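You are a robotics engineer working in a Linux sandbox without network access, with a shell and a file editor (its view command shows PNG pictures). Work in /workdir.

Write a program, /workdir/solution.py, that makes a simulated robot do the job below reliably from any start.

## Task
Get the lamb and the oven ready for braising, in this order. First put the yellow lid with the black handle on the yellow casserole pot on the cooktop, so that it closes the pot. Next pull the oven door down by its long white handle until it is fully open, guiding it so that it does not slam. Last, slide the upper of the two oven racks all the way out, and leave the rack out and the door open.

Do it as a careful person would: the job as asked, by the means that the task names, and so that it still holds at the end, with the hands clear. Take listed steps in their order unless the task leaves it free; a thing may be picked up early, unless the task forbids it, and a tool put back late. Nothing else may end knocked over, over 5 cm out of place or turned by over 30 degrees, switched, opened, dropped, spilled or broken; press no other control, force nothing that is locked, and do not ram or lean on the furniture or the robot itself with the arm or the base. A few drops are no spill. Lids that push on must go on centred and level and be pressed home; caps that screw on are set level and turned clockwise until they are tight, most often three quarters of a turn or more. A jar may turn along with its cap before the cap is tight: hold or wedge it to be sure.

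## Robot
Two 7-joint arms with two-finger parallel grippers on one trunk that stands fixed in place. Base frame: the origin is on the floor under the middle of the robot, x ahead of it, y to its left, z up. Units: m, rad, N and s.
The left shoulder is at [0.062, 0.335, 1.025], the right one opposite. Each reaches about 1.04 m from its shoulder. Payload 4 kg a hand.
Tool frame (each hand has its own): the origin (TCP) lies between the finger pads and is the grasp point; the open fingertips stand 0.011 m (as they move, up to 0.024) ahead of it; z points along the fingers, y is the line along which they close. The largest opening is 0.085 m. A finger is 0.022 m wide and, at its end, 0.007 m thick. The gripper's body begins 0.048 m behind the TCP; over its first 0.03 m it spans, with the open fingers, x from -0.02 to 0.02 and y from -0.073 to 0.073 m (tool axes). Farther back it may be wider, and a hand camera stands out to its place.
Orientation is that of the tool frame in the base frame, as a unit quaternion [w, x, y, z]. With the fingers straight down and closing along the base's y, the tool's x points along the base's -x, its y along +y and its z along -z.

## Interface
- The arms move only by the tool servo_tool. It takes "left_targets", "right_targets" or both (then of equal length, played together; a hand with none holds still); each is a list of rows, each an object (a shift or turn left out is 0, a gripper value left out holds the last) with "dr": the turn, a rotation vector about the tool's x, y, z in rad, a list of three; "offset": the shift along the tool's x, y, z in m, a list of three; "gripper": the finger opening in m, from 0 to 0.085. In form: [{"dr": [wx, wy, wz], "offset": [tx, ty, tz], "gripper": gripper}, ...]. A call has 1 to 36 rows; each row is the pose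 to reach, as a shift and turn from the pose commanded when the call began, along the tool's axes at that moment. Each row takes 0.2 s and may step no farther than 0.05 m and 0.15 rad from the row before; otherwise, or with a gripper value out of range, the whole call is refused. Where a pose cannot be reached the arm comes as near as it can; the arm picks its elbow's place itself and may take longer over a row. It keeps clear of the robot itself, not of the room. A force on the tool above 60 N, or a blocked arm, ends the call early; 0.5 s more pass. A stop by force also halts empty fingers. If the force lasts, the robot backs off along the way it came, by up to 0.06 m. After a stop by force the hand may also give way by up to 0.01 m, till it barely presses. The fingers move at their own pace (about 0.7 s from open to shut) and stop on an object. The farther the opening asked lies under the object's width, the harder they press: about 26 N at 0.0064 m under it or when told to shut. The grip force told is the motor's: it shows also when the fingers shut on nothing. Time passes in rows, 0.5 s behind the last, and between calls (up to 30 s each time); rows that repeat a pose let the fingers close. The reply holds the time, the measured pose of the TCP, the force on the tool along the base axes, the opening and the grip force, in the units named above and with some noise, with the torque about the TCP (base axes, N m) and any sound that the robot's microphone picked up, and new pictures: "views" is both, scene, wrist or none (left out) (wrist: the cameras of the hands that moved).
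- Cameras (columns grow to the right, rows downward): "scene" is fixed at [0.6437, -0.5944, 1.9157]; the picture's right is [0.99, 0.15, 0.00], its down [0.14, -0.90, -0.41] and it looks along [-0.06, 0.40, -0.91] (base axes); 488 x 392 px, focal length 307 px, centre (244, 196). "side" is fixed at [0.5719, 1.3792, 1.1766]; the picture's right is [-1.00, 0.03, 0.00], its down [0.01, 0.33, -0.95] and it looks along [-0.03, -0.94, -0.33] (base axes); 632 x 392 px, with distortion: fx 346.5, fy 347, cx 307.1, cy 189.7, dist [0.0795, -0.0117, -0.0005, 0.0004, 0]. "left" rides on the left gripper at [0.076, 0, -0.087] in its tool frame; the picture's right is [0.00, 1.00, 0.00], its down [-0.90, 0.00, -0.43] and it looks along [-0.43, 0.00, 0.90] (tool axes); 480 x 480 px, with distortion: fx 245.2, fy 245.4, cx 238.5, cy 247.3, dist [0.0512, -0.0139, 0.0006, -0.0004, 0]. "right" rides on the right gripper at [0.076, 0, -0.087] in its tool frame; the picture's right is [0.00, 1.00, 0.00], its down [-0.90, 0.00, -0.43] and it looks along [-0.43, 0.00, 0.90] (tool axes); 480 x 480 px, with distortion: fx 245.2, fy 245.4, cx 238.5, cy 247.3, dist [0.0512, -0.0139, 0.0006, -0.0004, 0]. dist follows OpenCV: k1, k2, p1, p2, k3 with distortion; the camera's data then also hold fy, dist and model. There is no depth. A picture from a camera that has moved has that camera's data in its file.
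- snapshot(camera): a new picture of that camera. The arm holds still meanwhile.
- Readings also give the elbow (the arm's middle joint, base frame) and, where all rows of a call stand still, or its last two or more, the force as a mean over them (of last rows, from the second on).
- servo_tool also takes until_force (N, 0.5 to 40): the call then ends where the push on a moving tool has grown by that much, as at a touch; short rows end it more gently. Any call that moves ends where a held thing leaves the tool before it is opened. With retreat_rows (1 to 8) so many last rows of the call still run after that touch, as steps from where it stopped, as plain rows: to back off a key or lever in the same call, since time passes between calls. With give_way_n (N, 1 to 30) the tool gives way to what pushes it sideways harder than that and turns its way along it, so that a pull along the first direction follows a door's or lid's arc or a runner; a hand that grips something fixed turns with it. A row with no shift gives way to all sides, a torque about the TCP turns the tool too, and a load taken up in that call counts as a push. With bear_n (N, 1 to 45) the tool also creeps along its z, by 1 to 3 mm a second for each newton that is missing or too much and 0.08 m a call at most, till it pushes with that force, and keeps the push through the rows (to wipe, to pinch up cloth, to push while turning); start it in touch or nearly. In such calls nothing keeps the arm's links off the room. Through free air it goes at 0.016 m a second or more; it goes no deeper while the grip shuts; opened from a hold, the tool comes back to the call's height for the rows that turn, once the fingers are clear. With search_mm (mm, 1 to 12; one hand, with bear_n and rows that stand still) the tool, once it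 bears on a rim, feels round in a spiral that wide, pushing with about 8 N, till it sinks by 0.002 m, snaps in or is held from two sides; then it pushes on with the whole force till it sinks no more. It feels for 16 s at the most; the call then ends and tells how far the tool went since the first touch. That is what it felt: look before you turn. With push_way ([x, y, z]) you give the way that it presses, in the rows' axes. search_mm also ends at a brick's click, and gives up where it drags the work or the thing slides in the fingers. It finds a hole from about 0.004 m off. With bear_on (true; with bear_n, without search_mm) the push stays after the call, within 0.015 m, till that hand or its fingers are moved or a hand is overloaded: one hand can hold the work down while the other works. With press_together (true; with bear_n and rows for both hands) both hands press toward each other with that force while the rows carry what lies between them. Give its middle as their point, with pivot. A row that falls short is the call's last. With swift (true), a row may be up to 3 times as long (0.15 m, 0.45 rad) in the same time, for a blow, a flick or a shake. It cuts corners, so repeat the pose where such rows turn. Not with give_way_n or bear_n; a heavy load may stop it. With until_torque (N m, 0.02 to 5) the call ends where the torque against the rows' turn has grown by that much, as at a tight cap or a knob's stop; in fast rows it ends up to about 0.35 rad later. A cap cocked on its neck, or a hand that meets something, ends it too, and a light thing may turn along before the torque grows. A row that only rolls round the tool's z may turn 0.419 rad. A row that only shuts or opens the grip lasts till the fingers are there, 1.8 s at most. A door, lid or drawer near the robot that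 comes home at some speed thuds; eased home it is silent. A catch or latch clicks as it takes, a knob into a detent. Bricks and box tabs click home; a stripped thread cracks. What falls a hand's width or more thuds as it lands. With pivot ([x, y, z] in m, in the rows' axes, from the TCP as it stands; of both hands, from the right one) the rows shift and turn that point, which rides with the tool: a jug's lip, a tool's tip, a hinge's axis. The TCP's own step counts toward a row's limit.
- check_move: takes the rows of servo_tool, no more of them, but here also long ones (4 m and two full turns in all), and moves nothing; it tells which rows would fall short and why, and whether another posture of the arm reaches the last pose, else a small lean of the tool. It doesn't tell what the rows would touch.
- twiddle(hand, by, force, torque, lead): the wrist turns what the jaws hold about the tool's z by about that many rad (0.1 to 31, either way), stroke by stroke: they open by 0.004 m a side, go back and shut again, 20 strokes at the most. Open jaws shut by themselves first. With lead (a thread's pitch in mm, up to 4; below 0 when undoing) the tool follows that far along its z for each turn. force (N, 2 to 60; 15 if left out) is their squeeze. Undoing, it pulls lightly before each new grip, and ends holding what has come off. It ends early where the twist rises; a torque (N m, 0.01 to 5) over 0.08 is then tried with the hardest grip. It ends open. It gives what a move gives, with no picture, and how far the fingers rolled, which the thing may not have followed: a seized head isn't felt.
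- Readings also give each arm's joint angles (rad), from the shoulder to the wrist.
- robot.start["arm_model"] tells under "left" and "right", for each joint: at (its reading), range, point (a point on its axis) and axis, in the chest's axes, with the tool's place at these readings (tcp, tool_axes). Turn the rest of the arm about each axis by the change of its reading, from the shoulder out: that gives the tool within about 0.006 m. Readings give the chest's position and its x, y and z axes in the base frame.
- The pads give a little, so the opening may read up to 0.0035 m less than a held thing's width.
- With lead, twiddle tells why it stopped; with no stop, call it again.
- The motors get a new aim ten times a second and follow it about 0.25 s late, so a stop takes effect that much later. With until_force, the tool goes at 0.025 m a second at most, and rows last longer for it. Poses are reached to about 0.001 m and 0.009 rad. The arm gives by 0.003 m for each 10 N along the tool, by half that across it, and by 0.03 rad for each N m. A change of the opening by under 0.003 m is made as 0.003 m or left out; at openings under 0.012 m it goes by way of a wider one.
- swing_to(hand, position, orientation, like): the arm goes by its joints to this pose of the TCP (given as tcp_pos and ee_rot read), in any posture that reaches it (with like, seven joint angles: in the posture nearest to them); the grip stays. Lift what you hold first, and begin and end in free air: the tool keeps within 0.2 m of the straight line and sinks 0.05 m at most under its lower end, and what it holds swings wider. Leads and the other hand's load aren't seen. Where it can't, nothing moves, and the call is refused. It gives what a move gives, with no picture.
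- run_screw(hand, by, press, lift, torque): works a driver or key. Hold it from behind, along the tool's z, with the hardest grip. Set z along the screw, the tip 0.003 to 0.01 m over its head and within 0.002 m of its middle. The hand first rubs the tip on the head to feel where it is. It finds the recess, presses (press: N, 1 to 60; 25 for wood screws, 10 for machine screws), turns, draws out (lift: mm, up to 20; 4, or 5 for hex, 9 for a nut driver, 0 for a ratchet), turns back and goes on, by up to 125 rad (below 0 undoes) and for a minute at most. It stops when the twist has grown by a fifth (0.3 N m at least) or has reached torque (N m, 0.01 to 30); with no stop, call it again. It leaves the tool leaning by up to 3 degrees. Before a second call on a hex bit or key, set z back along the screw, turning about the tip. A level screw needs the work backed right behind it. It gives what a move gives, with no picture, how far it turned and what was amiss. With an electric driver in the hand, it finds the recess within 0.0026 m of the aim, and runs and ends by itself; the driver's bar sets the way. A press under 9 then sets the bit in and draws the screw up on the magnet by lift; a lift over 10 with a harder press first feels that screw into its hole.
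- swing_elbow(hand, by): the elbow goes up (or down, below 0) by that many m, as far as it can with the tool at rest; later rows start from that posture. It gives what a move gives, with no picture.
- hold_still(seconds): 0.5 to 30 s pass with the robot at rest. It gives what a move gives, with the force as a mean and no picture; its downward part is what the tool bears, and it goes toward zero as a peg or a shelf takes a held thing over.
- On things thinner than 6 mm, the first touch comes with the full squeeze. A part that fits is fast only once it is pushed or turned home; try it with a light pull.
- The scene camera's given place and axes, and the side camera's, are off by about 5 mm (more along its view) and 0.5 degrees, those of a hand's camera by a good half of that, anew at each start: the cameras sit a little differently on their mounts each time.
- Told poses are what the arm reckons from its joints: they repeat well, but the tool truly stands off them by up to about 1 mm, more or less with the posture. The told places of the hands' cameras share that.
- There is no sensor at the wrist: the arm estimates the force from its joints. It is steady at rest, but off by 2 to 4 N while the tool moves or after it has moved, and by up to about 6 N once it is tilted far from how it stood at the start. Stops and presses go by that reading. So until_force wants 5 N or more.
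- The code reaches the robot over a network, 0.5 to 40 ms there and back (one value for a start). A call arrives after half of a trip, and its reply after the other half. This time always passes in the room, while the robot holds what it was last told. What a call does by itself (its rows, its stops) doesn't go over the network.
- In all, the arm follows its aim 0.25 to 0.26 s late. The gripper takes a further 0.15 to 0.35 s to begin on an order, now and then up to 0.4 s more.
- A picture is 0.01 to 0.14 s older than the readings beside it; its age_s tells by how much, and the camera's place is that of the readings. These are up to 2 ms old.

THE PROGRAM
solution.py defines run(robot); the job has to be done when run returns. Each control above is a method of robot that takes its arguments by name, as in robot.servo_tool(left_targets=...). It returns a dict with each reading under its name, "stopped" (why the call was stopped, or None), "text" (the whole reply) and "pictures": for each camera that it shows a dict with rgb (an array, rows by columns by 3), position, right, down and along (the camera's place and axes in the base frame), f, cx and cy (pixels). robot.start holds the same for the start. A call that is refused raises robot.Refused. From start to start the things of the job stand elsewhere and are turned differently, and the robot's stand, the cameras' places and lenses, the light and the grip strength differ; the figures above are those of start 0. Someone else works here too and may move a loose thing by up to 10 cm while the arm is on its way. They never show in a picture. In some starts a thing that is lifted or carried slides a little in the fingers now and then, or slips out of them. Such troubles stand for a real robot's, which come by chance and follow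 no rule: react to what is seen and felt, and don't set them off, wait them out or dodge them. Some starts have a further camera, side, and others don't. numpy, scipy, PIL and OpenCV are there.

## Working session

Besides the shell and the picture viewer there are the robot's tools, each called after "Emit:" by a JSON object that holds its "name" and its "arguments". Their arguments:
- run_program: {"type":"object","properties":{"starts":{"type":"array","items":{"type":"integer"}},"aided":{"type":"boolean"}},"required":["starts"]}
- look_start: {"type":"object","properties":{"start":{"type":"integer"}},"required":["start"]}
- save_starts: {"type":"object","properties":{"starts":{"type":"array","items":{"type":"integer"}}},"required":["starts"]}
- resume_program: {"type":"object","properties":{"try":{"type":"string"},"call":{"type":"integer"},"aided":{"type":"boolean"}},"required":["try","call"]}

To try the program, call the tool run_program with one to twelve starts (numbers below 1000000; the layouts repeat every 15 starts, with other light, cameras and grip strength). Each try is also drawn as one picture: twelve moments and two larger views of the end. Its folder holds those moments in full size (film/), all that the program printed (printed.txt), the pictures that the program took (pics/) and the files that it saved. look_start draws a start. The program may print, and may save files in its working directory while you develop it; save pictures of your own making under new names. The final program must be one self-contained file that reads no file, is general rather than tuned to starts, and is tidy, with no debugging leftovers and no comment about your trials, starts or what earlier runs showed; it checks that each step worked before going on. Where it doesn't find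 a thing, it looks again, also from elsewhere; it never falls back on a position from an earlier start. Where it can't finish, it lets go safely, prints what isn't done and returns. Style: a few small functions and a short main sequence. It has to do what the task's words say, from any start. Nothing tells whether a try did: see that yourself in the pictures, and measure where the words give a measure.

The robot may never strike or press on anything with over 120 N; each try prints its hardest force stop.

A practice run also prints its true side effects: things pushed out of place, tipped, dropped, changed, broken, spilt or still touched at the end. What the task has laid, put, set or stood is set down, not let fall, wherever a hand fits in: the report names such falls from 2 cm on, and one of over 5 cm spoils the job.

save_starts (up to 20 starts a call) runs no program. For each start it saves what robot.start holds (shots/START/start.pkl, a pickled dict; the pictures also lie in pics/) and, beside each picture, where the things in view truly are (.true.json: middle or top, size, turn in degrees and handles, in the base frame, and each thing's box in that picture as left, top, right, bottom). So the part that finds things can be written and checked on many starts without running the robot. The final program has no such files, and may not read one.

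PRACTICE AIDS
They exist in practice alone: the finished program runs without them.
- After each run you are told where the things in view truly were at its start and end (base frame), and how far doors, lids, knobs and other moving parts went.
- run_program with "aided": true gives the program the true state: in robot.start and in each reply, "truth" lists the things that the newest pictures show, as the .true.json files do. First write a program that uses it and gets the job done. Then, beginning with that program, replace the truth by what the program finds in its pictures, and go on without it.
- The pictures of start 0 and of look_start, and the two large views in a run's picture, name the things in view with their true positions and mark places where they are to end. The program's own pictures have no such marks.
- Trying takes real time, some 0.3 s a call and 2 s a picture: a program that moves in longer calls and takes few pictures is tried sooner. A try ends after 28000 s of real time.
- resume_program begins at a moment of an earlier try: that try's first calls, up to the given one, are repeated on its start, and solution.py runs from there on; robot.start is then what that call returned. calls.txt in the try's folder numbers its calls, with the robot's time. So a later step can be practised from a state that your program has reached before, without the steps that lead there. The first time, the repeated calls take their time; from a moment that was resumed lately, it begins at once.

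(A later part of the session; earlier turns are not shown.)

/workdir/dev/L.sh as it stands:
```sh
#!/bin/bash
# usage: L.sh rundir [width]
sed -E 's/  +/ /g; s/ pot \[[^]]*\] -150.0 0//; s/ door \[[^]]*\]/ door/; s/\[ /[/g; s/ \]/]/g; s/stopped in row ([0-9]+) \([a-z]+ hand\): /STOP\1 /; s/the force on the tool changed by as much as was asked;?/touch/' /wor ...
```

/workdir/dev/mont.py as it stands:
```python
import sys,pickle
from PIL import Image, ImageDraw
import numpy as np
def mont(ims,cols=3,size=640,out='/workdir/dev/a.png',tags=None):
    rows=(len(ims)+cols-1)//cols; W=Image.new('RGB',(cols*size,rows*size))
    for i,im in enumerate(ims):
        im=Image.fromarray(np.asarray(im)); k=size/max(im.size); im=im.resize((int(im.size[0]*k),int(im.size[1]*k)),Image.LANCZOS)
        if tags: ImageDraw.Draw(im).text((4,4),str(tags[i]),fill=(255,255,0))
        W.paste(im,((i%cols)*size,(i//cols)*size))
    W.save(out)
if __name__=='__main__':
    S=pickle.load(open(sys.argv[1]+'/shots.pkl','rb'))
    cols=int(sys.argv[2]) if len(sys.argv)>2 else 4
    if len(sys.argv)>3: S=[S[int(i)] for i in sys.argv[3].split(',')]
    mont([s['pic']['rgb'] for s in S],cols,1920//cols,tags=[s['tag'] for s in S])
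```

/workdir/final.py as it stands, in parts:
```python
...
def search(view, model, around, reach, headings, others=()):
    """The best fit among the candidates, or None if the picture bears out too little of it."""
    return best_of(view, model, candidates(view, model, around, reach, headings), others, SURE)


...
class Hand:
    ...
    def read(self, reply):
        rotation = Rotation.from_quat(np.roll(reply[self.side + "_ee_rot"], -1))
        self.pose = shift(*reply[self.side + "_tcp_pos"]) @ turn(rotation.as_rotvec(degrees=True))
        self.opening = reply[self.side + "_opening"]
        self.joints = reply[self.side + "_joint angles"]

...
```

Emit:
{"name": "run_program", "arguments": {"starts": [58,4,5,7,8,10,11,13,14,0], "aided": true}}

```text
start 58: the program ran to its end; ended at 172 s after 85 calls; force stops 0; side effects: none; picture: runs/031_start58/film.png
truly, at the start (base frame, m): casserole lid middle [0.561, -0.337, 0.952], turned -138.0 degrees; casserole pot middle [0.958, -0.344, 0.97], turned -150.0 degrees; oven door middle [0.869, 0.092, 0.516], turned to -0.0 degrees (shut 0.0, open 88.0); mushroom gills middle [0.383, -0.732, 0.958], turned -115.0 degrees; mushroom gills middle [0.371, -0.738, 0.958], turned -115.0 degrees; mushroom gills middle [0.401, -0.737, 0.958], turned -115.0 degrees; mushroom gills middle [0.361, -0.757, 0.958], turned -115.0 degrees; mushroom stem middle [0.389, -0.764, 0.969], turned -115.0 degrees; mushroom gills middle [0.417, -0.748, 0.958], turned -115.0 degrees; mushroom gills middle [0.358, -0.773, 0.958], turned -115.0 degrees; portobello mushroom middle [0.389, -0.764, 0.951], turned -115.0 degrees; mushroom gills middle [0.42, -0.761, 0.958], turned -115.0 degrees; mushroom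 gills middle [0.366, -0.784, 0.958], turned -115.0 degrees; mushroom gills middle [0.412, -0.781, 0.958], turned -115.0 degrees; mushroom gills middle [0.388, -0.794, 0.958], turned -115.0 degrees; mushroom gills middle [0.402, -0.793, 0.958], turned -115.0 degrees
truly, at the end (base frame, m): casserole lid middle [0.958, -0.345, 1.058], turned -150.0 degrees; casserole pot middle [0.958, -0.344, 0.97], turned -150.0 degrees; oven door middle [0.663, 0.298, 0.263], turned to 88.0 degrees (shut 0.0, open 88.0); upper oven rack middle [0.875, 0.087, 0.596], slid to 0.27 (shut 0.0, open 0.27); oven dial middle [0.851, 0.111, 0.848], turned to 0.0 degrees (shut 0.0, open 240.0); back right burner knob middle [0.703, -0.038, 0.848], turned to 0.0 degrees (shut 0.0, open 190.0); front right burner knob middle [0.632, -0.108, 0.848], turned to 0.0 degrees (shut 0.0, open 190.0); pink cutting board middle [0.672, -0.672, 0.922], turned -135.0 degrees; back left burner knob middle [1.0, 0.259, 0.848], turned to 0.0 degrees (shut 0.0, open 190.0)
truly, parts that move: oven door turns from 0 (shut) to 88 (open) degrees: -0 at the start, -0 to 88 on the way, 88 at the end; oven dial turns from 0 (shut) to 240 (open) degrees: 0 at the start, 0 to 0 on the way, 0 at the end; back right burner knob turns from 0 (shut) to 190 (open) degrees: 0 at the start, 0 to 0 on the way, 0 at the end; front right burner knob turns from 0 (shut) to 190 (open) degrees: 0 at the start, 0 to 0 on the way, 0 at the end; top kitchen unit drawer slides from 0 (shut) to 635 (open) mm: 0 at the start, 0 to 0 on the way, 0 at the end; second kitchen unit drawer slides from 0 (shut) to 635 (open) mm: 0 at the start, 0 to 0 on the way, 0 at the end; back left burner knob turns from 0 (shut) to 190 (open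) degrees: 0 at the start, 0 to 0 on the way, 0 at the end; front left burner knob turns from 0 (shut) to 190 (open) degrees: 0 at the start, 0 to 0 on the way, 0 at the end
Starting over with the lid: stopped in row 5 (right hand): the held thing left the tool; the commanded pose is now the measured one
Done: the pot is closed, the door is open and the upper rack is out.

start 4: the program ran to its end; ended at 56 s after 39 calls; force stops 0; side effects: casserole lid was dropped, not set down; casserole lid was let fall 11 cm into its place; picture: runs/031_start4/film.png
truly, at the start (base frame, m): casserole lid middle [0.506, -0.341, 0.952], turned -107.0 degrees; casserole pot middle [0.922, -0.38, 0.97], turned -150.0 degrees; oven door middle [0.834, 0.057, 0.516], turned to -0.0 degrees (shut 0.0, open 88.0); front right burner knob middle [0.597, -0.144, 0.848], turned to 0.0 degrees (shut 0.0, open 190.0)
truly, at the end (base frame, m): casserole lid middle [0.555, -0.447, 0.952], turned -156.0 degrees; casserole pot middle [0.922, -0.38, 0.97], turned -150.0 degrees; oven door middle [0.834, 0.057, 0.516], turned to -0.0 degrees (shut 0.0, open 88.0); back right burner knob middle [0.667, -0.073, 0.848], turned to 0.0 degrees (shut 0.0, open 190.0); front right burner knob middle [0.597, -0.144, 0.848], turned to 0.0 degrees (shut 0.0, open 190.0); onion wedge middle [0.872, -0.328, 0.969], turned -1.0 degrees; oven dial middle [0.816, 0.075, 0.848], turned to 0.0 degrees (shut 0.0, open 240.0); onion wedge middle [0.917, -0.302, 0.97], turned 27.0 degrees; pink cutting board middle [0.637, -0.707, 0.922], turned -135.0 degrees; lamb shank middle [0.873, -0.366, 0.952], turned -146.0 degrees; onion wedge middle [0.951, -0.342, 0.981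], turned 167.0 degrees; top kitchen unit drawer middle [0.482, -0.561, 0.79], slid to 0.0 (shut 0.0, open 0.635); lamb shank middle [0.909, -0.426, 0.952], turned 31.0 degrees; lamb shank middle [0.989, -0.338, 0.956], turned 117.0 degrees; mushroom gills middle [0.382, -0.783, 0.958], turned -115.0 degrees; mushroom gills middle [0.385, -0.796, 0.958], turned -115.0 degrees
truly, parts that move: oven door turns from 0 (shut) to 88 (open) degrees: -0 at the start, -0 to -0 on the way, -0 at the end; front right burner knob turns from 0 (shut) to 190 (open) degrees: 0 at the start, 0 to 0 on the way, 0 at the end; oven dial turns from 0 (shut) to 240 (open) degrees: 0 at the start, 0 to 0 on the way, 0 at the end; back right burner knob turns from 0 (shut) to 190 (open) degrees: 0 at the start, 0 to 0 on the way, 0 at the end; back left burner knob turns from 0 (shut) to 190 (open) degrees: 0 at the start, 0 to 0 on the way, 0 at the end; front left burner knob turns from 0 (shut) to 190 (open) degrees: 0 at the start, 0 to 0 on the way, 0 at the end; top kitchen unit drawer slides from 0 (shut) to 635 (open) mm: 0 at the start, 0 to 0 on the way, 0 at the end; second kitchen unit drawer slides from 0 (shut) to 635 (open) mm: 0 at the start, 0 to 0 on the way, 0 at the end
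Starting over with the lid: the lid has slid too far in the fingers
Stopped: stopped in row 1 (right hand): the held thing left the tool; the commanded pose is now the measured one. Not done: lid on the pot, oven door open, upper rack out.

start 5: the program ran to its end; ended at 709 s after 415 calls; force stops 0; side effects: none; picture: runs/031_start5/film.png
truly, at the start (base frame, m): casserole lid middle [0.454, -0.287, 0.952], turned 55.0 degrees; casserole pot middle [0.922, -0.38, 0.97], turned -150.0 degrees; oven door middle [0.834, 0.057, 0.516], turned to -0.0 degrees (shut 0.0, open 88.0); front right burner knob middle [0.597, -0.144, 0.848], turned to 0.0 degrees (shut 0.0, open 190.0)
truly, at the end (base frame, m): casserole lid middle [0.923, -0.382, 1.058], turned 29.0 degrees; casserole pot middle [0.922, -0.38, 0.97], turned -150.0 degrees; oven door middle [0.628, 0.262, 0.263], turned to 88.0 degrees (shut 0.0, open 88.0); upper oven rack middle [0.84, 0.051, 0.596], slid to 0.27 (shut 0.0, open 0.27); back right burner knob middle [0.667, -0.073, 0.848], turned to 0.0 degrees (shut 0.0, open 190.0); oven dial middle [0.816, 0.075, 0.848], turned to 0.0 degrees (shut 0.0, open 240.0); front right burner knob middle [0.597, -0.144, 0.848], turned to 0.0 degrees (shut 0.0, open 190.0); pink cutting board middle [0.636, -0.707, 0.922], turned -135.0 degrees; back left burner knob middle [0.964, 0.224, 0.848], turned to 0.0 degrees (shut 0.0, open 190.0)
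truly, parts that move: oven door turns from 0 (shut) to 88 (open) degrees: -0 at the start, -0 to 88 on the way, 88 at the end; front right burner knob turns from 0 (shut) to 190 (open) degrees: 0 at the start, 0 to 0 on the way, 0 at the end; oven dial turns from 0 (shut) to 240 (open) degrees: 0 at the start, 0 to 0 on the way, 0 at the end; back right burner knob turns from 0 (shut) to 190 (open) degrees: 0 at the start, 0 to 0 on the way, 0 at the end; back left burner knob turns from 0 (shut) to 190 (open) degrees: 0 at the start, 0 to 0 on the way, 0 at the end; top kitchen unit drawer slides from 0 (shut) to 635 (open) mm: 0 at the start, 0 to 0 on the way, 0 at the end; second kitchen unit drawer slides from 0 (shut) to 635 (open) mm: 0 at the start, 0 to 0 on the way, 0 at the end; front left burner knob turns from 0 (shut) to 190 (open) degrees: 0 at the start, 0 to 0 on the way, 0 at the end
Starting over with the lid: the lid has slid too far in the fingers
Starting over with the lid: the lid has slid too far in the fingers
Starting over with the lid: the lid has slid too far in the fingers
Starting over with the lid: the lid has slid too far in the fingers
Starting over with the lid: the lid has slid too far in the fingers
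Starting over with the lid: the lid has slid too far in the fingers
Starting over with the lid: the lid has slid too far in the fingers
Starting over with the lid: the lid has slid too far in the fingers
Starting over with the lid: the lid has slid too far in the fingers
Starting over with the lid: the lid has slid too far in the fingers
Starting over with the lid: the lid has slid too far in the fingers
Starting over with the lid: the lid has slid too far in the fingers
Starting over with the lid: the lid has slid too far in the fingers
Starting over with the lid: the lid has slid too far in the fingers
Starting over with the lid: the lid has slid too far in the fingers
Starting over with the lid: the lid has slid too far in the fingers
Starting over with the lid: the lid has slid too far in the fingers
Starting over with the lid: the lid has slid too far in the fingers
Starting over with the lid: the lid has slid too far in the fingers
Done: the pot is closed, the door is open and the upper rack is out.

start 7: the program ran to its end; ended at 161 s after 73 calls; force stops 0; side effects: none; picture: runs/031_start7/film.png
truly, at the start (base frame, m): casserole lid middle [0.425, -0.368, 0.952], turned 48.0 degrees; casserole pot middle [0.958, -0.344, 0.97], turned -150.0 degrees; oven door middle [0.869, 0.092, 0.516], turned to -0.0 degrees (shut 0.0, open 88.0); front right burner knob middle [0.632, -0.108, 0.848], turned to 0.0 degrees (shut 0.0, open 190.0)
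truly, at the end (base frame, m): casserole lid middle [0.957, -0.345, 1.058], turned 28.0 degrees; casserole pot middle [0.957, -0.344, 0.97], turned -150.0 degrees; oven door middle [0.663, 0.298, 0.263], turned to 88.0 degrees (shut 0.0, open 88.0); upper oven rack middle [0.875, 0.087, 0.596], slid to 0.27 (shut 0.0, open 0.27); oven dial middle [0.851, 0.111, 0.848], turned to 0.0 degrees (shut 0.0, open 240.0); back right burner knob middle [0.703, -0.038, 0.848], turned to 0.0 degrees (shut 0.0, open 190.0); front right burner knob middle [0.632, -0.108, 0.848], turned to 0.0 degrees (shut 0.0, open 190.0); pink cutting board middle [0.672, -0.672, 0.922], turned -135.0 degrees; back left burner knob middle [1.0, 0.259, 0.848], turned to 0.0 degrees (shut 0.0, open 190.0)
truly, parts that move: oven door turns from 0 (shut) to 88 (open) degrees: -0 at the start, -0 to 88 on the way, 88 at the end; front right burner knob turns from 0 (shut) to 190 (open) degrees: 0 at the start, 0 to 0 on the way, 0 at the end; oven dial turns from 0 (shut) to 240 (open) degrees: 0 at the start, 0 to 0 on the way, 0 at the end; back right burner knob turns from 0 (shut) to 190 (open) degrees: 0 at the start, 0 to 0 on the way, 0 at the end; back left burner knob turns from 0 (shut) to 190 (open) degrees: 0 at the start, 0 to 0 on the way, 0 at the end; front left burner knob turns from 0 (shut) to 190 (open) degrees: 0 at the start, 0 to 0 on the way, 0 at the end; top kitchen unit drawer slides from 0 (shut) to 635 (open) mm: 0 at the start, 0 to 0 on the way, 0 at the end; second kitchen unit drawer slides from 0 (shut) to 635 (open) mm: 0 at the start, 0 to 0 on the way, 0 at the end
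Done: the pot is closed, the door is open and the upper rack is out.

start 8: the program ran to its end; ended at 172 s after 81 calls; force stops 0; side effects: none; picture: runs/031_start8/film.png
truly, at the start (base frame, m): casserole lid middle [0.388, -0.37, 0.952], turned 134.0 degrees; casserole pot middle [0.958, -0.344, 0.97], turned -150.0 degrees; oven door middle [0.869, 0.092, 0.516], turned to -0.0 degrees (shut 0.0, open 88.0)
truly, at the end (base frame, m): casserole lid middle [0.956, -0.344, 1.058], turned -151.0 degrees; casserole pot middle [0.954, -0.344, 0.97], turned -150.0 degrees; oven door middle [0.663, 0.298, 0.263], turned to 88.0 degrees (shut 0.0, open 88.0); upper oven rack middle [0.876, 0.086, 0.596], slid to 0.2685 (shut 0.0, open 0.27); oven dial middle [0.851, 0.111, 0.848], turned to 0.0 degrees (shut 0.0, open 240.0); back right burner knob middle [0.703, -0.038, 0.848], turned to 0.0 degrees (shut 0.0, open 190.0); front right burner knob middle [0.632, -0.108, 0.848], turned to 0.0 degrees (shut 0.0, open 190.0); pink cutting board middle [0.672, -0.672, 0.922], turned -135.0 degrees; back left burner knob middle [1.0, 0.259, 0.848], turned to 0.0 degrees (shut 0.0, open 190.0)
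truly, parts that move: oven door turns from 0 (shut) to 88 (open) degrees: -0 at the start, -0 to 88 on the way, 88 at the end; oven dial turns from 0 (shut) to 240 (open) degrees: 0 at the start, 0 to 0 on the way, 0 at the end; back right burner knob turns from 0 (shut) to 190 (open) degrees: 0 at the start, 0 to 0 on the way, 0 at the end; back left burner knob turns from 0 (shut) to 190 (open) degrees: 0 at the start, 0 to 0 on the way, 0 at the end; front right burner knob turns from 0 (shut) to 190 (open) degrees: 0 at the start, 0 to 0 on the way, 0 at the end; front left burner knob turns from 0 (shut) to 190 (open) degrees: 0 at the start, 0 to 0 on the way, 0 at the end; top kitchen unit drawer slides from 0 (shut) to 635 (open) mm: 0 at the start, 0 to 0 on the way, 0 at the end; second kitchen unit drawer slides from 0 (shut) to 635 (open) mm: 0 at the start, 0 to 0 on the way, 0 at the end
Done: the pot is closed, the door is open and the upper rack is out.

start 10: the program ran to its end; ended at 194 s after 93 calls; force stops 0; side effects: none; picture: runs/031_start10/film.png
truly, at the start (base frame, m): casserole lid middle [0.434, -0.378, 0.952], turned 116.0 degrees; casserole pot middle [0.922, -0.38, 0.97], turned -150.0 degrees; oven door middle [0.834, 0.057, 0.516], turned to -0.0 degrees (shut 0.0, open 88.0); front right burner knob middle [0.597, -0.144, 0.848], turned to 0.0 degrees (shut 0.0, open 190.0)
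truly, at the end (base frame, m): casserole lid middle [0.957, -0.377, 1.058], turned -152.0 degrees; casserole pot middle [0.957, -0.379, 0.97], turned -150.0 degrees; oven door middle [0.628, 0.263, 0.263], turned to 88.0 degrees (shut 0.0, open 88.0); upper oven rack middle [0.84, 0.051, 0.596], slid to 0.27 (shut 0.0, open 0.27); oven dial middle [0.816, 0.075, 0.848], turned to 0.0 degrees (shut 0.0, open 240.0); back right burner knob middle [0.667, -0.073, 0.848], turned to 0.0 degrees (shut 0.0, open 190.0); front right burner knob middle [0.597, -0.144, 0.848], turned to 0.0 degrees (shut 0.0, open 190.0); pink cutting board middle [0.637, -0.707, 0.922], turned -135.0 degrees; back left burner knob middle [0.964, 0.224, 0.848], turned to 0.0 degrees (shut 0.0, open 190.0)
truly, parts that move: oven door turns from 0 (shut) to 88 (open) degrees: -0 at the start, -0 to 88 on the way, 88 at the end; front right burner knob turns from 0 (shut) to 190 (open) degrees: 0 at the start, 0 to 0 on the way, 0 at the end; oven dial turns from 0 (shut) to 240 (open) degrees: 0 at the start, 0 to 0 on the way, 0 at the end; back left burner knob turns from 0 (shut) to 190 (open) degrees: 0 at the start, 0 to 0 on the way, 0 at the end; back right burner knob turns from 0 (shut) to 190 (open) degrees: 0 at the start, 0 to 0 on the way, 0 at the end; front left burner knob turns from 0 (shut) to 190 (open) degrees: 0 at the start, 0 to 0 on the way, 0 at the end; top kitchen unit drawer slides from 0 (shut) to 635 (open) mm: 0 at the start, 0 to 0 on the way, 0 at the end; second kitchen unit drawer slides from 0 (shut) to 635 (open) mm: 0 at the start, 0 to 0 on the way, 0 at the end
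Done: the pot is closed, the door is open and the upper rack is out.

start 11: the program ran to its end; ended at 638 s after 587 calls; force stops 0; side effects: casserole was pushed out of place; picture: runs/031_start11/film.png
truly, at the start (base frame, m): casserole lid middle [0.458, -0.363, 0.952], turned -66.0 degrees; casserole pot middle [0.958, -0.345, 0.97], turned -150.0 degrees; oven door middle [0.869, 0.092, 0.516], turned to -0.0 degrees (shut 0.0, open 88.0); front right burner knob middle [0.632, -0.109, 0.848], turned to 0.0 degrees (shut 0.0, open 190.0)
truly, at the end (base frame, m): casserole lid middle [1.011, -0.322, 1.06], turned 27.0 degrees; casserole pot middle [1.022, -0.338, 0.97], turned -153.0 degrees; oven door middle [0.869, 0.092, 0.516], turned to -0.0 degrees (shut 0.0, open 88.0); back right burner knob middle [0.703, -0.038, 0.848], turned to 0.0 degrees (shut 0.0, open 190.0); front right burner knob middle [0.632, -0.109, 0.848], turned to 0.0 degrees (shut 0.0, open 190.0); oven dial middle [0.851, 0.111, 0.848], turned to 0.0 degrees (shut 0.0, open 240.0)
truly, parts that move: oven door turns from 0 (shut) to 88 (open) degrees: -0 at the start, -0 to -0 on the way, -0 at the end; front right burner knob turns from 0 (shut) to 190 (open) degrees: 0 at the start, 0 to 0 on the way, 0 at the end; oven dial turns from 0 (shut) to 240 (open) degrees: 0 at the start, 0 to 0 on the way, 0 at the end; back left burner knob turns from 0 (shut) to 190 (open) degrees: 0 at the start, 0 to 0 on the way, 0 at the end; back right burner knob turns from 0 (shut) to 190 (open) degrees: 0 at the start, 0 to 0 on the way, 0 at the end; front left burner knob turns from 0 (shut) to 190 (open) degrees: 0 at the start, 0 to 0 on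 the way, 0 at the end; top kitchen unit drawer slides from 0 (shut) to 635 (open) mm: 0 at the start, 0 to 0 on the way, 0 at the end; second kitchen unit drawer slides from 0 (shut) to 635 (open) mm: 0 at the start, 0 to 0 on the way, 0 at the end
Starting over with the lid: the right hand fell short of a pose
Starting over with the lid: the right hand fell short of a pose
Starting over with the lid: the right hand fell short of a pose
Starting over with the lid: the right hand fell short of a pose
Starting over with the lid: the right hand fell short of a pose
Stopped: the lid would not go on. Not done: lid on the pot, oven door open, upper rack out.

start 13: the program ran to its end; ended at 326 s after 225 calls; force stops 0; side effects: casserole was pushed out of place; picture: runs/031_start13/film.png
truly, at the start (base frame, m): casserole lid middle [0.561, -0.337, 0.952], turned -138.0 degrees; casserole pot middle [0.958, -0.344, 0.97], turned -150.0 degrees; oven door middle [0.869, 0.092, 0.516], turned to -0.0 degrees (shut 0.0, open 88.0); front right burner knob middle [0.632, -0.108, 0.848], turned to 0.0 degrees (shut 0.0, open 190.0)
truly, at the end (base frame, m): casserole lid middle [1.004, -0.346, 1.06], turned -152.0 degrees; casserole pot middle [1.008, -0.344, 0.97], turned -151.0 degrees; oven door middle [0.663, 0.298, 0.263], turned to 88.0 degrees (shut 0.0, open 88.0); upper oven rack middle [0.876, 0.086, 0.596], slid to 0.2687 (shut 0.0, open 0.27); oven dial middle [0.851, 0.111, 0.848], turned to 0.0 degrees (shut 0.0, open 240.0); back right burner knob middle [0.703, -0.038, 0.848], turned to 0.0 degrees (shut 0.0, open 190.0); front right burner knob middle [0.632, -0.108, 0.848], turned to 0.0 degrees (shut 0.0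, open 190.0); back left burner knob middle [1.0, 0.259, 0.848], turned to 0.0 degrees (shut 0.0, open 190.0); pink cutting board middle [0.672, -0.672, 0.922], turned -135.0 degrees
truly, parts that move: oven door turns from 0 (shut) to 88 (open) degrees: -0 at the start, -0 to 88 on the way, 88 at the end; front right burner knob turns from 0 (shut) to 190 (open) degrees: 0 at the start, 0 to 0 on the way, 0 at the end; oven dial turns from 0 (shut) to 240 (open) degrees: 0 at the start, 0 to 0 on the way, 0 at the end; back left burner knob turns from 0 (shut) to 190 (open) degrees: 0 at the start, 0 to 0 on the way, 0 at the end; back right burner knob turns from 0 (shut) to 190 (open) degrees: 0 at the start, 0 to 0 on the way, 0 at the end; front left burner knob turns from 0 (shut) to 190 (open) degrees: 0 at the start, 0 to 0 on the way, 0 at the end; top kitchen unit drawer slides from 0 (shut) to 635 (open) mm: 0 at the start, 0 to 0 on the way, 0 at the end; second kitchen unit drawer slides from 0 (shut) to 635 (open) mm: 0 at the start, 0 to 0 on the way, 0 at the end
Starting over with the lid: the right hand fell short of a pose
Starting over with the lid: the right hand fell short of a pose
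Starting over with the lid: the right hand fell short of a pose
Starting over with the lid: the right hand fell short of a pose
Starting over with the lid: the right hand fell short of a pose
Starting over with the lid: the right hand fell short of a pose
Done: the pot is closed, the door is open and the upper rack is out.

start 14: the program ran to its end; ended at 165 s after 77 calls; force stops 0; side effects: none; picture: runs/031_start14/film.png
truly, at the start (base frame, m): casserole lid middle [0.491, -0.386, 0.952], turned -120.0 degrees; casserole pot middle [0.922, -0.38, 0.97], turned -150.0 degrees; oven door middle [0.834, 0.057, 0.516], turned to -0.0 degrees (shut 0.0, open 88.0); front right burner knob middle [0.597, -0.144, 0.848], turned to 0.0 degrees (shut 0.0, open 190.0)
truly, at the end (base frame, m): casserole lid middle [0.921, -0.38, 1.058], turned -150.0 degrees; casserole pot middle [0.922, -0.38, 0.97], turned -150.0 degrees; oven door middle [0.628, 0.263, 0.263], turned to 88.0 degrees (shut 0.0, open 88.0); upper oven rack middle [0.84, 0.051, 0.596], slid to 0.27 (shut 0.0, open 0.27); oven dial middle [0.816, 0.075, 0.848], turned to 0.0 degrees (shut 0.0, open 240.0); back right burner knob middle [0.667, -0.073, 0.848], turned to 0.0 degrees (shut 0.0, open 190.0); front right burner knob middle [0.597, -0.144, 0.848], turned to 0.0 degrees (shut 0.0, open 190.0); pink cutting board middle [0.637, -0.707, 0.922], turned -135.0 degrees; back left burner knob middle [0.964, 0.224, 0.848], turned to 0.0 degrees (shut 0.0, open 190.0)
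truly, parts that move: oven door turns from 0 (shut) to 88 (open) degrees: -0 at the start, -0 to 88 on the way, 88 at the end; front right burner knob turns from 0 (shut) to 190 (open) degrees: 0 at the start, 0 to 0 on the way, 0 at the end; oven dial turns from 0 (shut) to 240 (open) degrees: 0 at the start, 0 to 0 on the way, 0 at the end; back left burner knob turns from 0 (shut) to 190 (open) degrees: 0 at the start, 0 to 0 on the way, 0 at the end; back right burner knob turns from 0 (shut) to 190 (open) degrees: 0 at the start, 0 to 0 on the way, 0 at the end; front left burner knob turns from 0 (shut) to 190 (open) degrees: 0 at the start, 0 to 0 on the way, 0 at the end; top kitchen unit drawer slides from 0 (shut) to 635 (open) mm: 0 at the start, 0 to 0 on the way, 0 at the end; second kitchen unit drawer slides from 0 (shut) to 635 (open) mm: 0 at the start, 0 to 0 on the way, 0 at the end
Done: the pot is closed, the door is open and the upper rack is out.

start 0: the program ran to its end; ended at 165 s after 74 calls; force stops 0; side effects: none; picture: runs/031_start0/film.png
truly, at the start (base frame, m): casserole lid middle [0.435, -0.354, 0.952], turned 27.0 degrees; casserole pot middle [0.922, -0.38, 0.97], turned -150.0 degrees; oven door middle [0.834, 0.057, 0.516], turned to -0.0 degrees (shut 0.0, open 88.0); front right burner knob middle [0.597, -0.144, 0.848], turned to 0.0 degrees (shut 0.0, open 190.0)
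truly, at the end (base frame, m): casserole lid middle [0.923, -0.379, 1.058], turned 29.0 degrees; casserole pot middle [0.922, -0.38, 0.97], turned -150.0 degrees; oven door middle [0.628, 0.262, 0.263], turned to 88.0 degrees (shut 0.0, open 88.0); upper oven rack middle [0.84, 0.051, 0.596], slid to 0.2697 (shut 0.0, open 0.27); oven dial middle [0.816, 0.075, 0.848], turned to 0.0 degrees (shut 0.0, open 240.0); back right burner knob middle [0.667, -0.073, 0.848], turned to 0.0 degrees (shut 0.0, open 190.0); front right burner knob middle [0.597, -0.144, 0.848], turned to 0.0 degrees (shut 0.0, open 190.0); pink cutting board middle [0.636, -0.707, 0.922], turned -135.0 degrees; back left burner knob middle [0.964, 0.224, 0.848], turned to 0.0 degrees (shut 0.0, open 190.0)
truly, parts that move: oven door turns from 0 (shut) to 88 (open) degrees: -0 at the start, -0 to 88 on the way, 88 at the end; front right burner knob turns from 0 (shut) to 190 (open) degrees: 0 at the start, 0 to 0 on the way, 0 at the end; oven dial turns from 0 (shut) to 240 (open) degrees: 0 at the start, 0 to 0 on the way, 0 at the end; back right burner knob turns from 0 (shut) to 190 (open) degrees: 0 at the start, 0 to 0 on the way, 0 at the end; back left burner knob turns from 0 (shut) to 190 (open) degrees: 0 at the start, 0 to 0 on the way, 0 at the end; front left burner knob turns from 0 (shut) to 190 (open) degrees: 0 at the start, 0 to 0 on the way, 0 at the end; top kitchen unit drawer slides from 0 (shut) to 635 (open) mm: 0 at the start, 0 to 0 on the way, 0 at the end; second kitchen unit drawer slides from 0 (shut) to 635 (open) mm: 0 at the start, 0 to 0 on the way, 0 at the end
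Done: the pot is closed, the door is open and the upper rack is out.
```

```bash
cd /workdir; for s in 4 5 10 11 13 8; do echo "== $s"; dev/L.sh 031_start$s 220 | sed -E 's/ q=\[([^ ]* ){3}([^ ]*) [^]]*\]/ q4=\2/; s/; the commanded.*//; s/ door -0.0//; s/right hand out of reach, approached as far as the arm can/OOR/' | sed -n '/bring_to_pot/,$p' | head -$([ $s = 4 -o $s = 5 ] && echo 7 || echo 21) | cut -c1-140; done
```

```text
== 4
 51.3 r bring_to_pot p=[0.543 -0.4508 1.1288] F=[-0.6 1.2 -15.3] op=0.022 q4=1.99 
 LOOK 11 right bring_to_pot lid [0.562, -0.444, 1.092] -159.0 9
 lid [0.5632 -0.4417 1.0535] 20.4 8.5 [0.66 0.66 0.45 0.43 0.22 0.2] 0.3
 53.6 r bring_to_pot p=[0.7456 -0.4798 1.127] F=[-2.3 -0.6 -16.8] op=0.022 q4=1.27 
 LOOK 12 left watch lid [0.759, -0.474, 1.075] -160.0 0
 pot [0.9196 -0.3803 0.9153] 30.0 0.2 [0.79 0.79 0.23 0.07 0.02] 0.45
 lid [0.758 -0.4763 1.0389] 20.2 0.6 [0.89] 0.3
== 5
 48.6 r bring_to_pot p=[0.5407 -0.4489 1.126] F=[4.2 1.5 -15.4] op=0.022 q4=2.05 
 LOOK 11 right bring_to_pot lid [0.56, -0.443, 1.093] 18.0 12
 lid [0.5617 -0.4421 1.0609] 17.7 4.8 [0.52 0.49 0.46 0.27 0.17 0.16] 0.3
 50.8 r bring_to_pot p=[0.7383 -0.479 1.1182] F=[1.5 0.1 -15.9] op=0.022 q4=1.39 
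 LOOK 12 left watch lid [0.755, -0.473, 1.083] 20.0 8
 pot [0.919 -0.3807 0.9168] 29.7 0.2 [0.74 0.7 0.26 0.24 0.09] 0.45
 lid [0.7571 -0.4723 1.049] 19.6 7.9 [0.84] 0.3
== 10
 49.2 r bring_to_pot p=[0.5513 -0.4438 1.129] F=[-0.4 -0.5 -17.] op=0.022 q4=2.01 
 LOOK 11 right bring_to_pot lid [0.57, -0.437, 1.091] -162.0 14
 lid [0.5715 -0.4343 1.06] 18.1 2.3 [0.47 0.46 0.44 0.37 0.16 0.14] 0.3
 52.3 r bring_to_pot p=[0.7434 -0.4864 1.1201] F=[0.6 -0.8 -16.1] op=0.022 q4=1.38 
 LOOK 12 left watch lid [0.758, -0.48, 1.075] -160.0 9
 pot [0.9247 -0.3806 0.9124] 29.2 0.2 [0.71 0.46 0.22 0.18 0.08] 0.45
 lid [0.7663 -0.4798 1.0356] 20.2 9.1 [0.77] 0.3
 LOOK 13 right bring_to_pot lid [0.758, -0.48, 1.075] -160.0 9
 lid [0.758 -0.478 1.0425] 20.2 1.3 [0.47 0.45 0.44 0.43 0.42 0.4] 0.3
 pot [0.9225 -0.3771 0.9131] 30.0 0.1 [0.93] 0.45
 57.6 r seat_lid p=[0.9078 -0.3831 1.1083] F=[-5.1 -1.6 -7.3] op=0.022 q4=0.8 
 LOOK 14 left watch lid [0.916, -0.379, 1.061] -159.0 1
 pot [0.9353 -0.3822 0.9115] 29.4 0.0 [0.78 0.71 0.25 0. 0.] 0.45
 lid [0.9174 -0.3782 1.022] 20.2 1.4 [0.77] 0.3
 59.9 r seat_lid p=[0.9226 -0.3788 1.1087] F=[1.4 0. 2.4] op=0.0223 q4=0.5 
 63.2 r seat_lid p=[0.9228 -0.3792 1.1087] F=[3. 0.9 3.] op=0.0223 q4=0.5 
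 66.5 r seat_lid p=[0.9221 -0.3789 1.1078] F=[0.9 -0.9 2.9] op=0.0223 q4=0.5 
 69.8 r seat_lid p=[0.9233 -0.3777 1.1074] F=[4.9 -0.4 1.6] op=0.022 q4=0.5 
 71.2 r set_down p=[0.923 -0.3778 1.107] F=[3.8 -0.5 -1.9] op=0.022 q4=0.55 STOP4 touch the 
 74.0 r set_down p=[0.923 -0.3773 1.1021] F=[0.7 -1.3 1.] op=0.0849 q4=0.55 
 74.9 r set_down p=[0.8804 -0.4029 1.1542] F=[0.6 0.4 -1.9] op=0.0849 q4=0.64 
== 11
 51.7 r bring_to_pot p=[0.5838 -0.4064 1.1284] F=[-2.4 -1.7 -18.3] op=0.022 q4=1.99 
 LOOK 11 right bring_to_pot lid [0.603, -0.4, 1.092] 19.0 15
 lid [0.6054 -0.3983 1.0624] 18.3 2.3 [0.47 0.47 0.26 0.2 0.14 0.13] 0.3
 54.0 r bring_to_pot p=[0.7762 -0.441 1.1178] F=[-2.5 -1.2 -17.9] op=0.022 q4=1.35 
 LOOK 12 left watch lid [0.793, -0.434, 1.08] 20.0 13
 pot [0.96 -0.342 0.9165] 29.4 0.4 [0.7 0.7 0.28 0.2 0.05] 0.45
 lid [0.8034 -0.4304 1.0452] 19.1 13.5 [0.77] 0.3
 LOOK 13 right bring_to_pot lid [0.793, -0.434, 1.081] 20.0 14
 lid [0.7962 -0.4327 1.0494] 19.8 2.3 [0.51 0.49 0.46 0.45 0.42 0.4] 0.3
 pot [0.9577 -0.3446 0.9125] 29.5 0.3 [0.85] 0.45
 59.6 r seat_lid p=[0.936 -0.3474 1.0989] F=[-11.7 -0.5 -6.5] op=0.022 q4=0.65 
 LOOK 14 left watch lid [0.945, -0.343, 1.061] 20.0 1
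 pot [0.9654 -0.3447 0.9138] 30.2 0.3 [0.86 0.86 0.22 0.16 0.] 0.45
 lid [0.9467 -0.3413 1.0258] 20.2 0.9 [0.78] 0.3
 62.0 r seat_lid p=[0.9539 -0.345 1.0984] F=[3.1 -2.5 3.9] op=0.0223 q4=0.19 
 65.7 r seat_lid p=[0.9536 -0.3453 1.0983] F=[1.4 -4.6 5.3] op=0.0223 q4=0.14 
 68.9 r seat_lid p=[0.9513 -0.3446 1.0978] F=[-11.7 -1. 4.5] op=0.0223 q4=0.06 OOR: row 12 (row 12: joint 4 at its end (1 is 
 69.6 r seat_lid p=[0.9535 -0.3445 1.0977] F=[-11.9 -1.7 5.4] op=0.0223 q4=0.04 OOR: row 1 (row 1: joint 4 at its end (1 is at
 71.0 r set_down p=[0.9531 -0.3442 1.0972] F=[-0.8 -1.8 -2.] op=0.0223 q4=0.32 STOP4 touch the 
 73.6 r set_down p=[0.9529 -0.3447 1.0947] F=[-1.9 -2. -0.9] op=0.085 q4=0.31 
 74.7 r set_down p=[0.9121 -0.3695 1.1481] F=[-2. -0.9 -1.8] op=0.085 q4=0.47 
== 13
 48.7 r bring_to_pot p=[0.5905 -0.4176 1.1294] F=[2.2 -1.8 -16.2] op=0.0219 q4=1.97 
 LOOK 11 right bring_to_pot lid [0.608, -0.412, 1.088] -162.0 14
 lid [0.6096 -0.4136 1.0617] 18.5 2.1 [0.49 0.47 0.45 0.43 0.17 0.17] 0.3
 51.8 r bring_to_pot p=[0.7807 -0.4478 1.1298] F=[1.5 -0.2 -15.4] op=0.0219 q4=1.31 
 LOOK 12 left watch lid [0.797, -0.442, 1.086] -160.0 13
 pot [0.9616 -0.3484 0.9212] 30.1 0.4 [0.8 0.25 0.22 0.19 0.14] 0.45
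 lid [0.8078 -0.4449 1.0564] 20.0 12.8 [0.79] 0.3
 LOOK 13 right bring_to_pot lid [0.797, -0.442, 1.086] -160.0 13
 lid [0.7993 -0.4435 1.058] 20.3 3.0 [0.51 0.49 0.49 0.48 0.44 0.41] 0.3
 pot [0.9584 -0.3459 0.9175] 30.3 0.3 [0.66] 0.45
 57.0 r seat_lid p=[0.9401 -0.345 1.1072] F=[-8.7 -0.9 -6.2] op=0.0219 q4=0.55 
 LOOK 14 left watch lid [0.947, -0.342, 1.061] -159.0 1
 pot [0.9675 -0.3495 0.9197] 29.9 0.3 [0.91 0.4 0.29 0.26 0.21] 0.45
 lid [0.9501 -0.3454 1.0299] 20.6 1.8 [0.51] 0.3
 60.0 r seat_lid p=[0.954 -0.344 1.1083] F=[1.5 -1.2 -1.6] op=0.0225 q4=0.08 OOR: row 9 (row 9: joint 4 at its end (1 is at
 63.7 r seat_lid p=[0.9528 -0.3439 1.1075] F=[-2.5 -3.3 -0.2] op=0.0225 q4=0.19 
 66.6 r seat_lid p=[0.9534 -0.3452 1.1074] F=[-0.4 -0.5 2.6] op=0.0225 q4=0.04 OOR: row 12 (row 12: joint 4 at its end (1 is 
 67.3 r seat_lid p=[0.9556 -0.3452 1.1074] F=[-1.5 -1.7 3.1] op=0.0225 q4=0.03 OOR: row 1 (row 1: joint 4 at its end (1 is at
 68.7 r set_down p=[0.9561 -0.3455 1.1069] F=[-1.8 -1.5 -2.] op=0.0225 q4=0.14 STOP4 touch the 
 70.8 r set_down p=[0.9561 -0.3458 1.1068] F=[1.1 -1.9 0.8] op=0.0852 q4=0.12 
 72.6 r set_down p=[0.9157 -0.3662 1.1553] F=[2.3 -0.6 0.1] op=0.0852 q4=0.41 
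== 8
 56.1 r bring_to_pot p=[0.5781 -0.4079 1.126] F=[2.2 -1.2 -19.2] op=0.022 q4=2. 
 LOOK 15 right bring_to_pot lid [0.595, -0.401, 1.083] -161.0 6
 lid [0.5947 -0.3965 1.0459] 18.7 5.7 [0.61 0.6 0.41 0.4 0.36 0.36] 0.3
 58.4 r bring_to_pot p=[0.7804 -0.4455 1.1347] F=[1.1 2.5 -17.5] op=0.022 q4=1.23 
 LOOK 16 left watch lid [0.794, -0.44, 1.089] -160.0 2
 pot [0.9537 -0.3413 0.9198] 29.8 0.3 [0.74 0.73 0.32 0.17 0.06] 0.45
 lid [0.7919 -0.4375 1.0579] 20.1 2.2 [0.83] 0.3
 LOOK 17 right bring_to_pot lid [0.794, -0.441, 1.089] -160.0 2
 lid [0.7912 -0.4377 1.0516] 19.9 1.6 [0.58 0.58 0.53 0.49 0.44 0.43] 0.3
 pot [0.9525 -0.3427 0.9126] 30.3 0.2 [0.97] 0.45
 63.9 r seat_lid p=[0.9432 -0.3515 1.108] F=[0.5 -1.8 -8.9] op=0.022 q4=0.43 
 LOOK 18 left watch lid [0.956, -0.346, 1.062] -160.0 0
 pot [0.9553 -0.3439 0.9163] 31.0 0.2 [0.88 0.51 0.46 0.31 0.] 0.45
 lid [0.9535 -0.3451 1.0298] 20.2 0.4 [0.82] 0.3
 66.8 r seat_lid p=[0.9459 -0.351 1.1084] F=[7.8 0.2 -1.8] op=0.0224 q4=0.05 OOR: row 8 (row 8: joint 4 at its end (1 is at
 70.4 r seat_lid p=[0.9441 -0.3514 1.1062] F=[4.8 -1.1 -1.7] op=0.022 q4=0.16 
 73.7 r seat_lid p=[0.944 -0.351 1.104] F=[-8.3 1.4 -5.3] op=0.022 q4=0.06 OOR: row 12 (row 12: joint 4 at its end (1 is 
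 74.9 r set_down p=[0.9438 -0.351 1.1038] F=[1.7 0.6 -3.4] op=0.022 q4=0.27 STOP4 touch the 
 77.1 r set_down p=[0.9435 -0.3509 1.1035] F=[1.8 1.1 -1.3] op=0.0853 q4=0.29 
 78.2 r set_down p=[0.9021 -0.3739 1.1592] F=[0.1 0.8 -2.3] op=0.0853 q4=0.45 
 79.8 r find_lid p=[0.7799 -0.4045 1.1995] F=[1.8 0.5 -2.7] op=0.0853 q4=1.29 
```

```bash
cd /workdir; cat > dev/c2.py <<'E'
exec(open('/workdir/dev/T.py').read())
import re
R=[]
for d in sorted(sum((glob.glob('/workdir/runs/'+p) for p in sys.argv[1:]),[])):
    log=open(d+'/log.txt').read().split('\n'); last=None; pin=None
    for l in log:
        m=re.search(r'LOOK \d+ right (\w+)\S*  ?lid \[([^\]]*)\] (\S+) (\S+)',l)
        if m:
            c=np.array(m[2].split(','),float); yaw=np.radians((float(m[3])+90)%180-90); u=np.array([np.cos(yaw),np.sin(yaw),0])
            if m[1]=='take_lid': last=(c,u)
            if m[1]=='bring_to_pot' and pin is not None:
                a=(c-p)@u*1000; z=(c-p)[2]*1000
                R.append((pin[0],pin[1],a-pin[0],z+pin[1]+31,float(m[4]),pin[2],d[-11:])); pin=None
        m=re.match(r'\s*([\d.]+) r (\w+)\S*\s+p=\[([^\]]*)\] F=\[([^\]]*)\] op=([\d.]+)',l)
        if m:
            p=np.array(m[3].split(),float)
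            if m[2]=='take_lid' and float(m[5])<0.03: pin=((last[0]-p)@last[1]*1000,(p[2]-0.983)*1000,float(m[5]))
for r in sorted(R): print('ahead %.1f dz %.1f -> moved fwd %.1f z %.1f tilt %.0f op %.4f %s'%r)
E
python3 dev/c2.py '025*' '026*' '027*' '030*' '031*'
```

```text
ahead 11.0 dz 1.4 -> moved fwd 7.4 z -9.0 tilt 14 op 0.0219 031_start13
ahead 11.7 dz 1.3 -> moved fwd 8.5 z -4.1 tilt 15 op 0.0220 031_start11
ahead 12.1 dz 1.3 -> moved fwd 7.8 z -5.7 tilt 14 op 0.0220 031_start10
ahead 12.5 dz 1.1 -> moved fwd 6.1 z -2.3 tilt 11 op 0.0220 /031_start5
ahead 12.7 dz 1.4 -> moved fwd 6.7 z -5.6 tilt 13 op 0.0220 031_start58
ahead 12.7 dz 1.1 -> moved fwd 5.8 z -5.5 tilt 11 op 0.0221 /031_start0
ahead 12.8 dz 1.0 -> moved fwd 6.8 z -2.5 tilt 11 op 0.0220 /031_start5
ahead 12.9 dz 1.1 -> moved fwd 5.6 z -2.3 tilt 10 op 0.0220 /031_start5
ahead 13.0 dz 0.7 -> moved fwd 6.2 z -2.9 tilt 11 op 0.0220 /031_start5
ahead 13.4 dz 1.0 -> moved fwd 6.3 z -2.2 tilt 11 op 0.0219 031_start14
ahead 13.4 dz 0.9 -> moved fwd 5.7 z -1.9 tilt 11 op 0.0220 /031_start5
ahead 13.5 dz 0.9 -> moved fwd 6.5 z -2.1 tilt 13 op 0.0220 /031_start5
ahead 13.6 dz 0.2 -> moved fwd 5.8 z -2.2 tilt 11 op 0.0220 /031_start5
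ahead 13.8 dz 0.7 -> moved fwd 6.0 z -2.2 tilt 11 op 0.0220 /031_start5
ahead 13.8 dz 0.8 -> moved fwd 6.7 z -2.5 tilt 12 op 0.0220 /031_start5
ahead 13.9 dz 0.4 -> moved fwd 7.1 z -2.1 tilt 13 op 0.0220 /031_start5
ahead 13.9 dz 0.1 -> moved fwd 4.8 z -2.1 tilt 10 op 0.0220 /031_start5
ahead 13.9 dz 0.3 -> moved fwd 6.1 z -2.6 tilt 14 op 0.0220 /031_start5
ahead 13.9 dz 1.0 -> moved fwd 6.2 z -2.5 tilt 13 op 0.0220 /031_start5
ahead 13.9 dz 1.0 -> moved fwd 5.9 z -2.0 tilt 11 op 0.0220 /031_start5
ahead 13.9 dz 1.5 -> moved fwd 6.7 z -5.3 tilt 14 op 0.0221 /031_start7
ahead 14.0 dz 0.4 -> moved fwd 6.1 z -2.0 tilt 13 op 0.0220 /031_start5
ahead 14.1 dz 0.3 -> moved fwd 6.1 z -1.7 tilt 12 op 0.0220 /031_start5
ahead 14.2 dz 0.8 -> moved fwd 5.3 z -2.0 tilt 9 op 0.0220 /031_start5
ahead 14.3 dz 0.5 -> moved fwd 4.5 z -1.9 tilt 10 op 0.0220 /031_start5
ahead 14.5 dz 1.5 -> moved fwd 5.0 z -2.4 tilt 11 op 0.0220 /031_start5
ahead 15.2 dz 1.1 -> moved fwd 4.2 z -1.4 tilt 9 op 0.0220 /031_start5
ahead 15.7 dz 1.5 -> moved fwd 2.5 z -10.5 tilt 6 op 0.0220 /031_start8
ahead 16.4 dz 0.3 -> moved fwd 3.8 z -5.5 tilt 9 op 0.0220 /031_start4
ahead 17.7 dz 7.5 -> moved fwd 0.4 z -1.2 tilt 2 op 0.0221 027_start12
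ahead 17.8 dz 7.7 -> moved fwd 0.9 z -1.2 tilt 3 op 0.0220 /027_start6
ahead 18.6 dz 7.6 -> moved fwd -1.3 z -1.0 tilt 1 op 0.0220 /027_start9
ahead 20.5 dz 8.4 -> moved fwd 0.9 z -0.5 tilt 1 op 0.0221 /026_start1
ahead 21.0 dz 8.5 -> moved fwd -0.4 z -0.4 tilt 0 op 0.0219 /027_start2
ahead 21.1 dz 8.0 -> moved fwd 0.2 z -0.1 tilt 1 op 0.0221 /025_start1
ahead 21.1 dz -3.2 -> moved fwd 0.5 z -0.9 tilt 2 op 0.0220 030_start15
ahead 22.1 dz -3.8 -> moved fwd 0.6 z -1.3 tilt 2 op 0.0218 030_start30
ahead 22.3 dz -3.1 -> moved fwd 1.1 z -2.4 tilt 1 op 0.0221 /030_start0
ahead 24.7 dz 3.6 -> moved fwd -6.7 z -17.6 tilt 12 op 0.0220 030_start58
ahead 26.1 dz 7.8 -> moved fwd -0.5 z -0.5 tilt 0 op 0.0218 /027_start3
ahead 26.9 dz 2.0 -> moved fwd -4.5 z -5.2 tilt 6 op 0.0220 030_start58
ahead 27.3 dz 2.7 -> moved fwd -6.1 z -9.1 tilt 9 op 0.0220 030_start58
```

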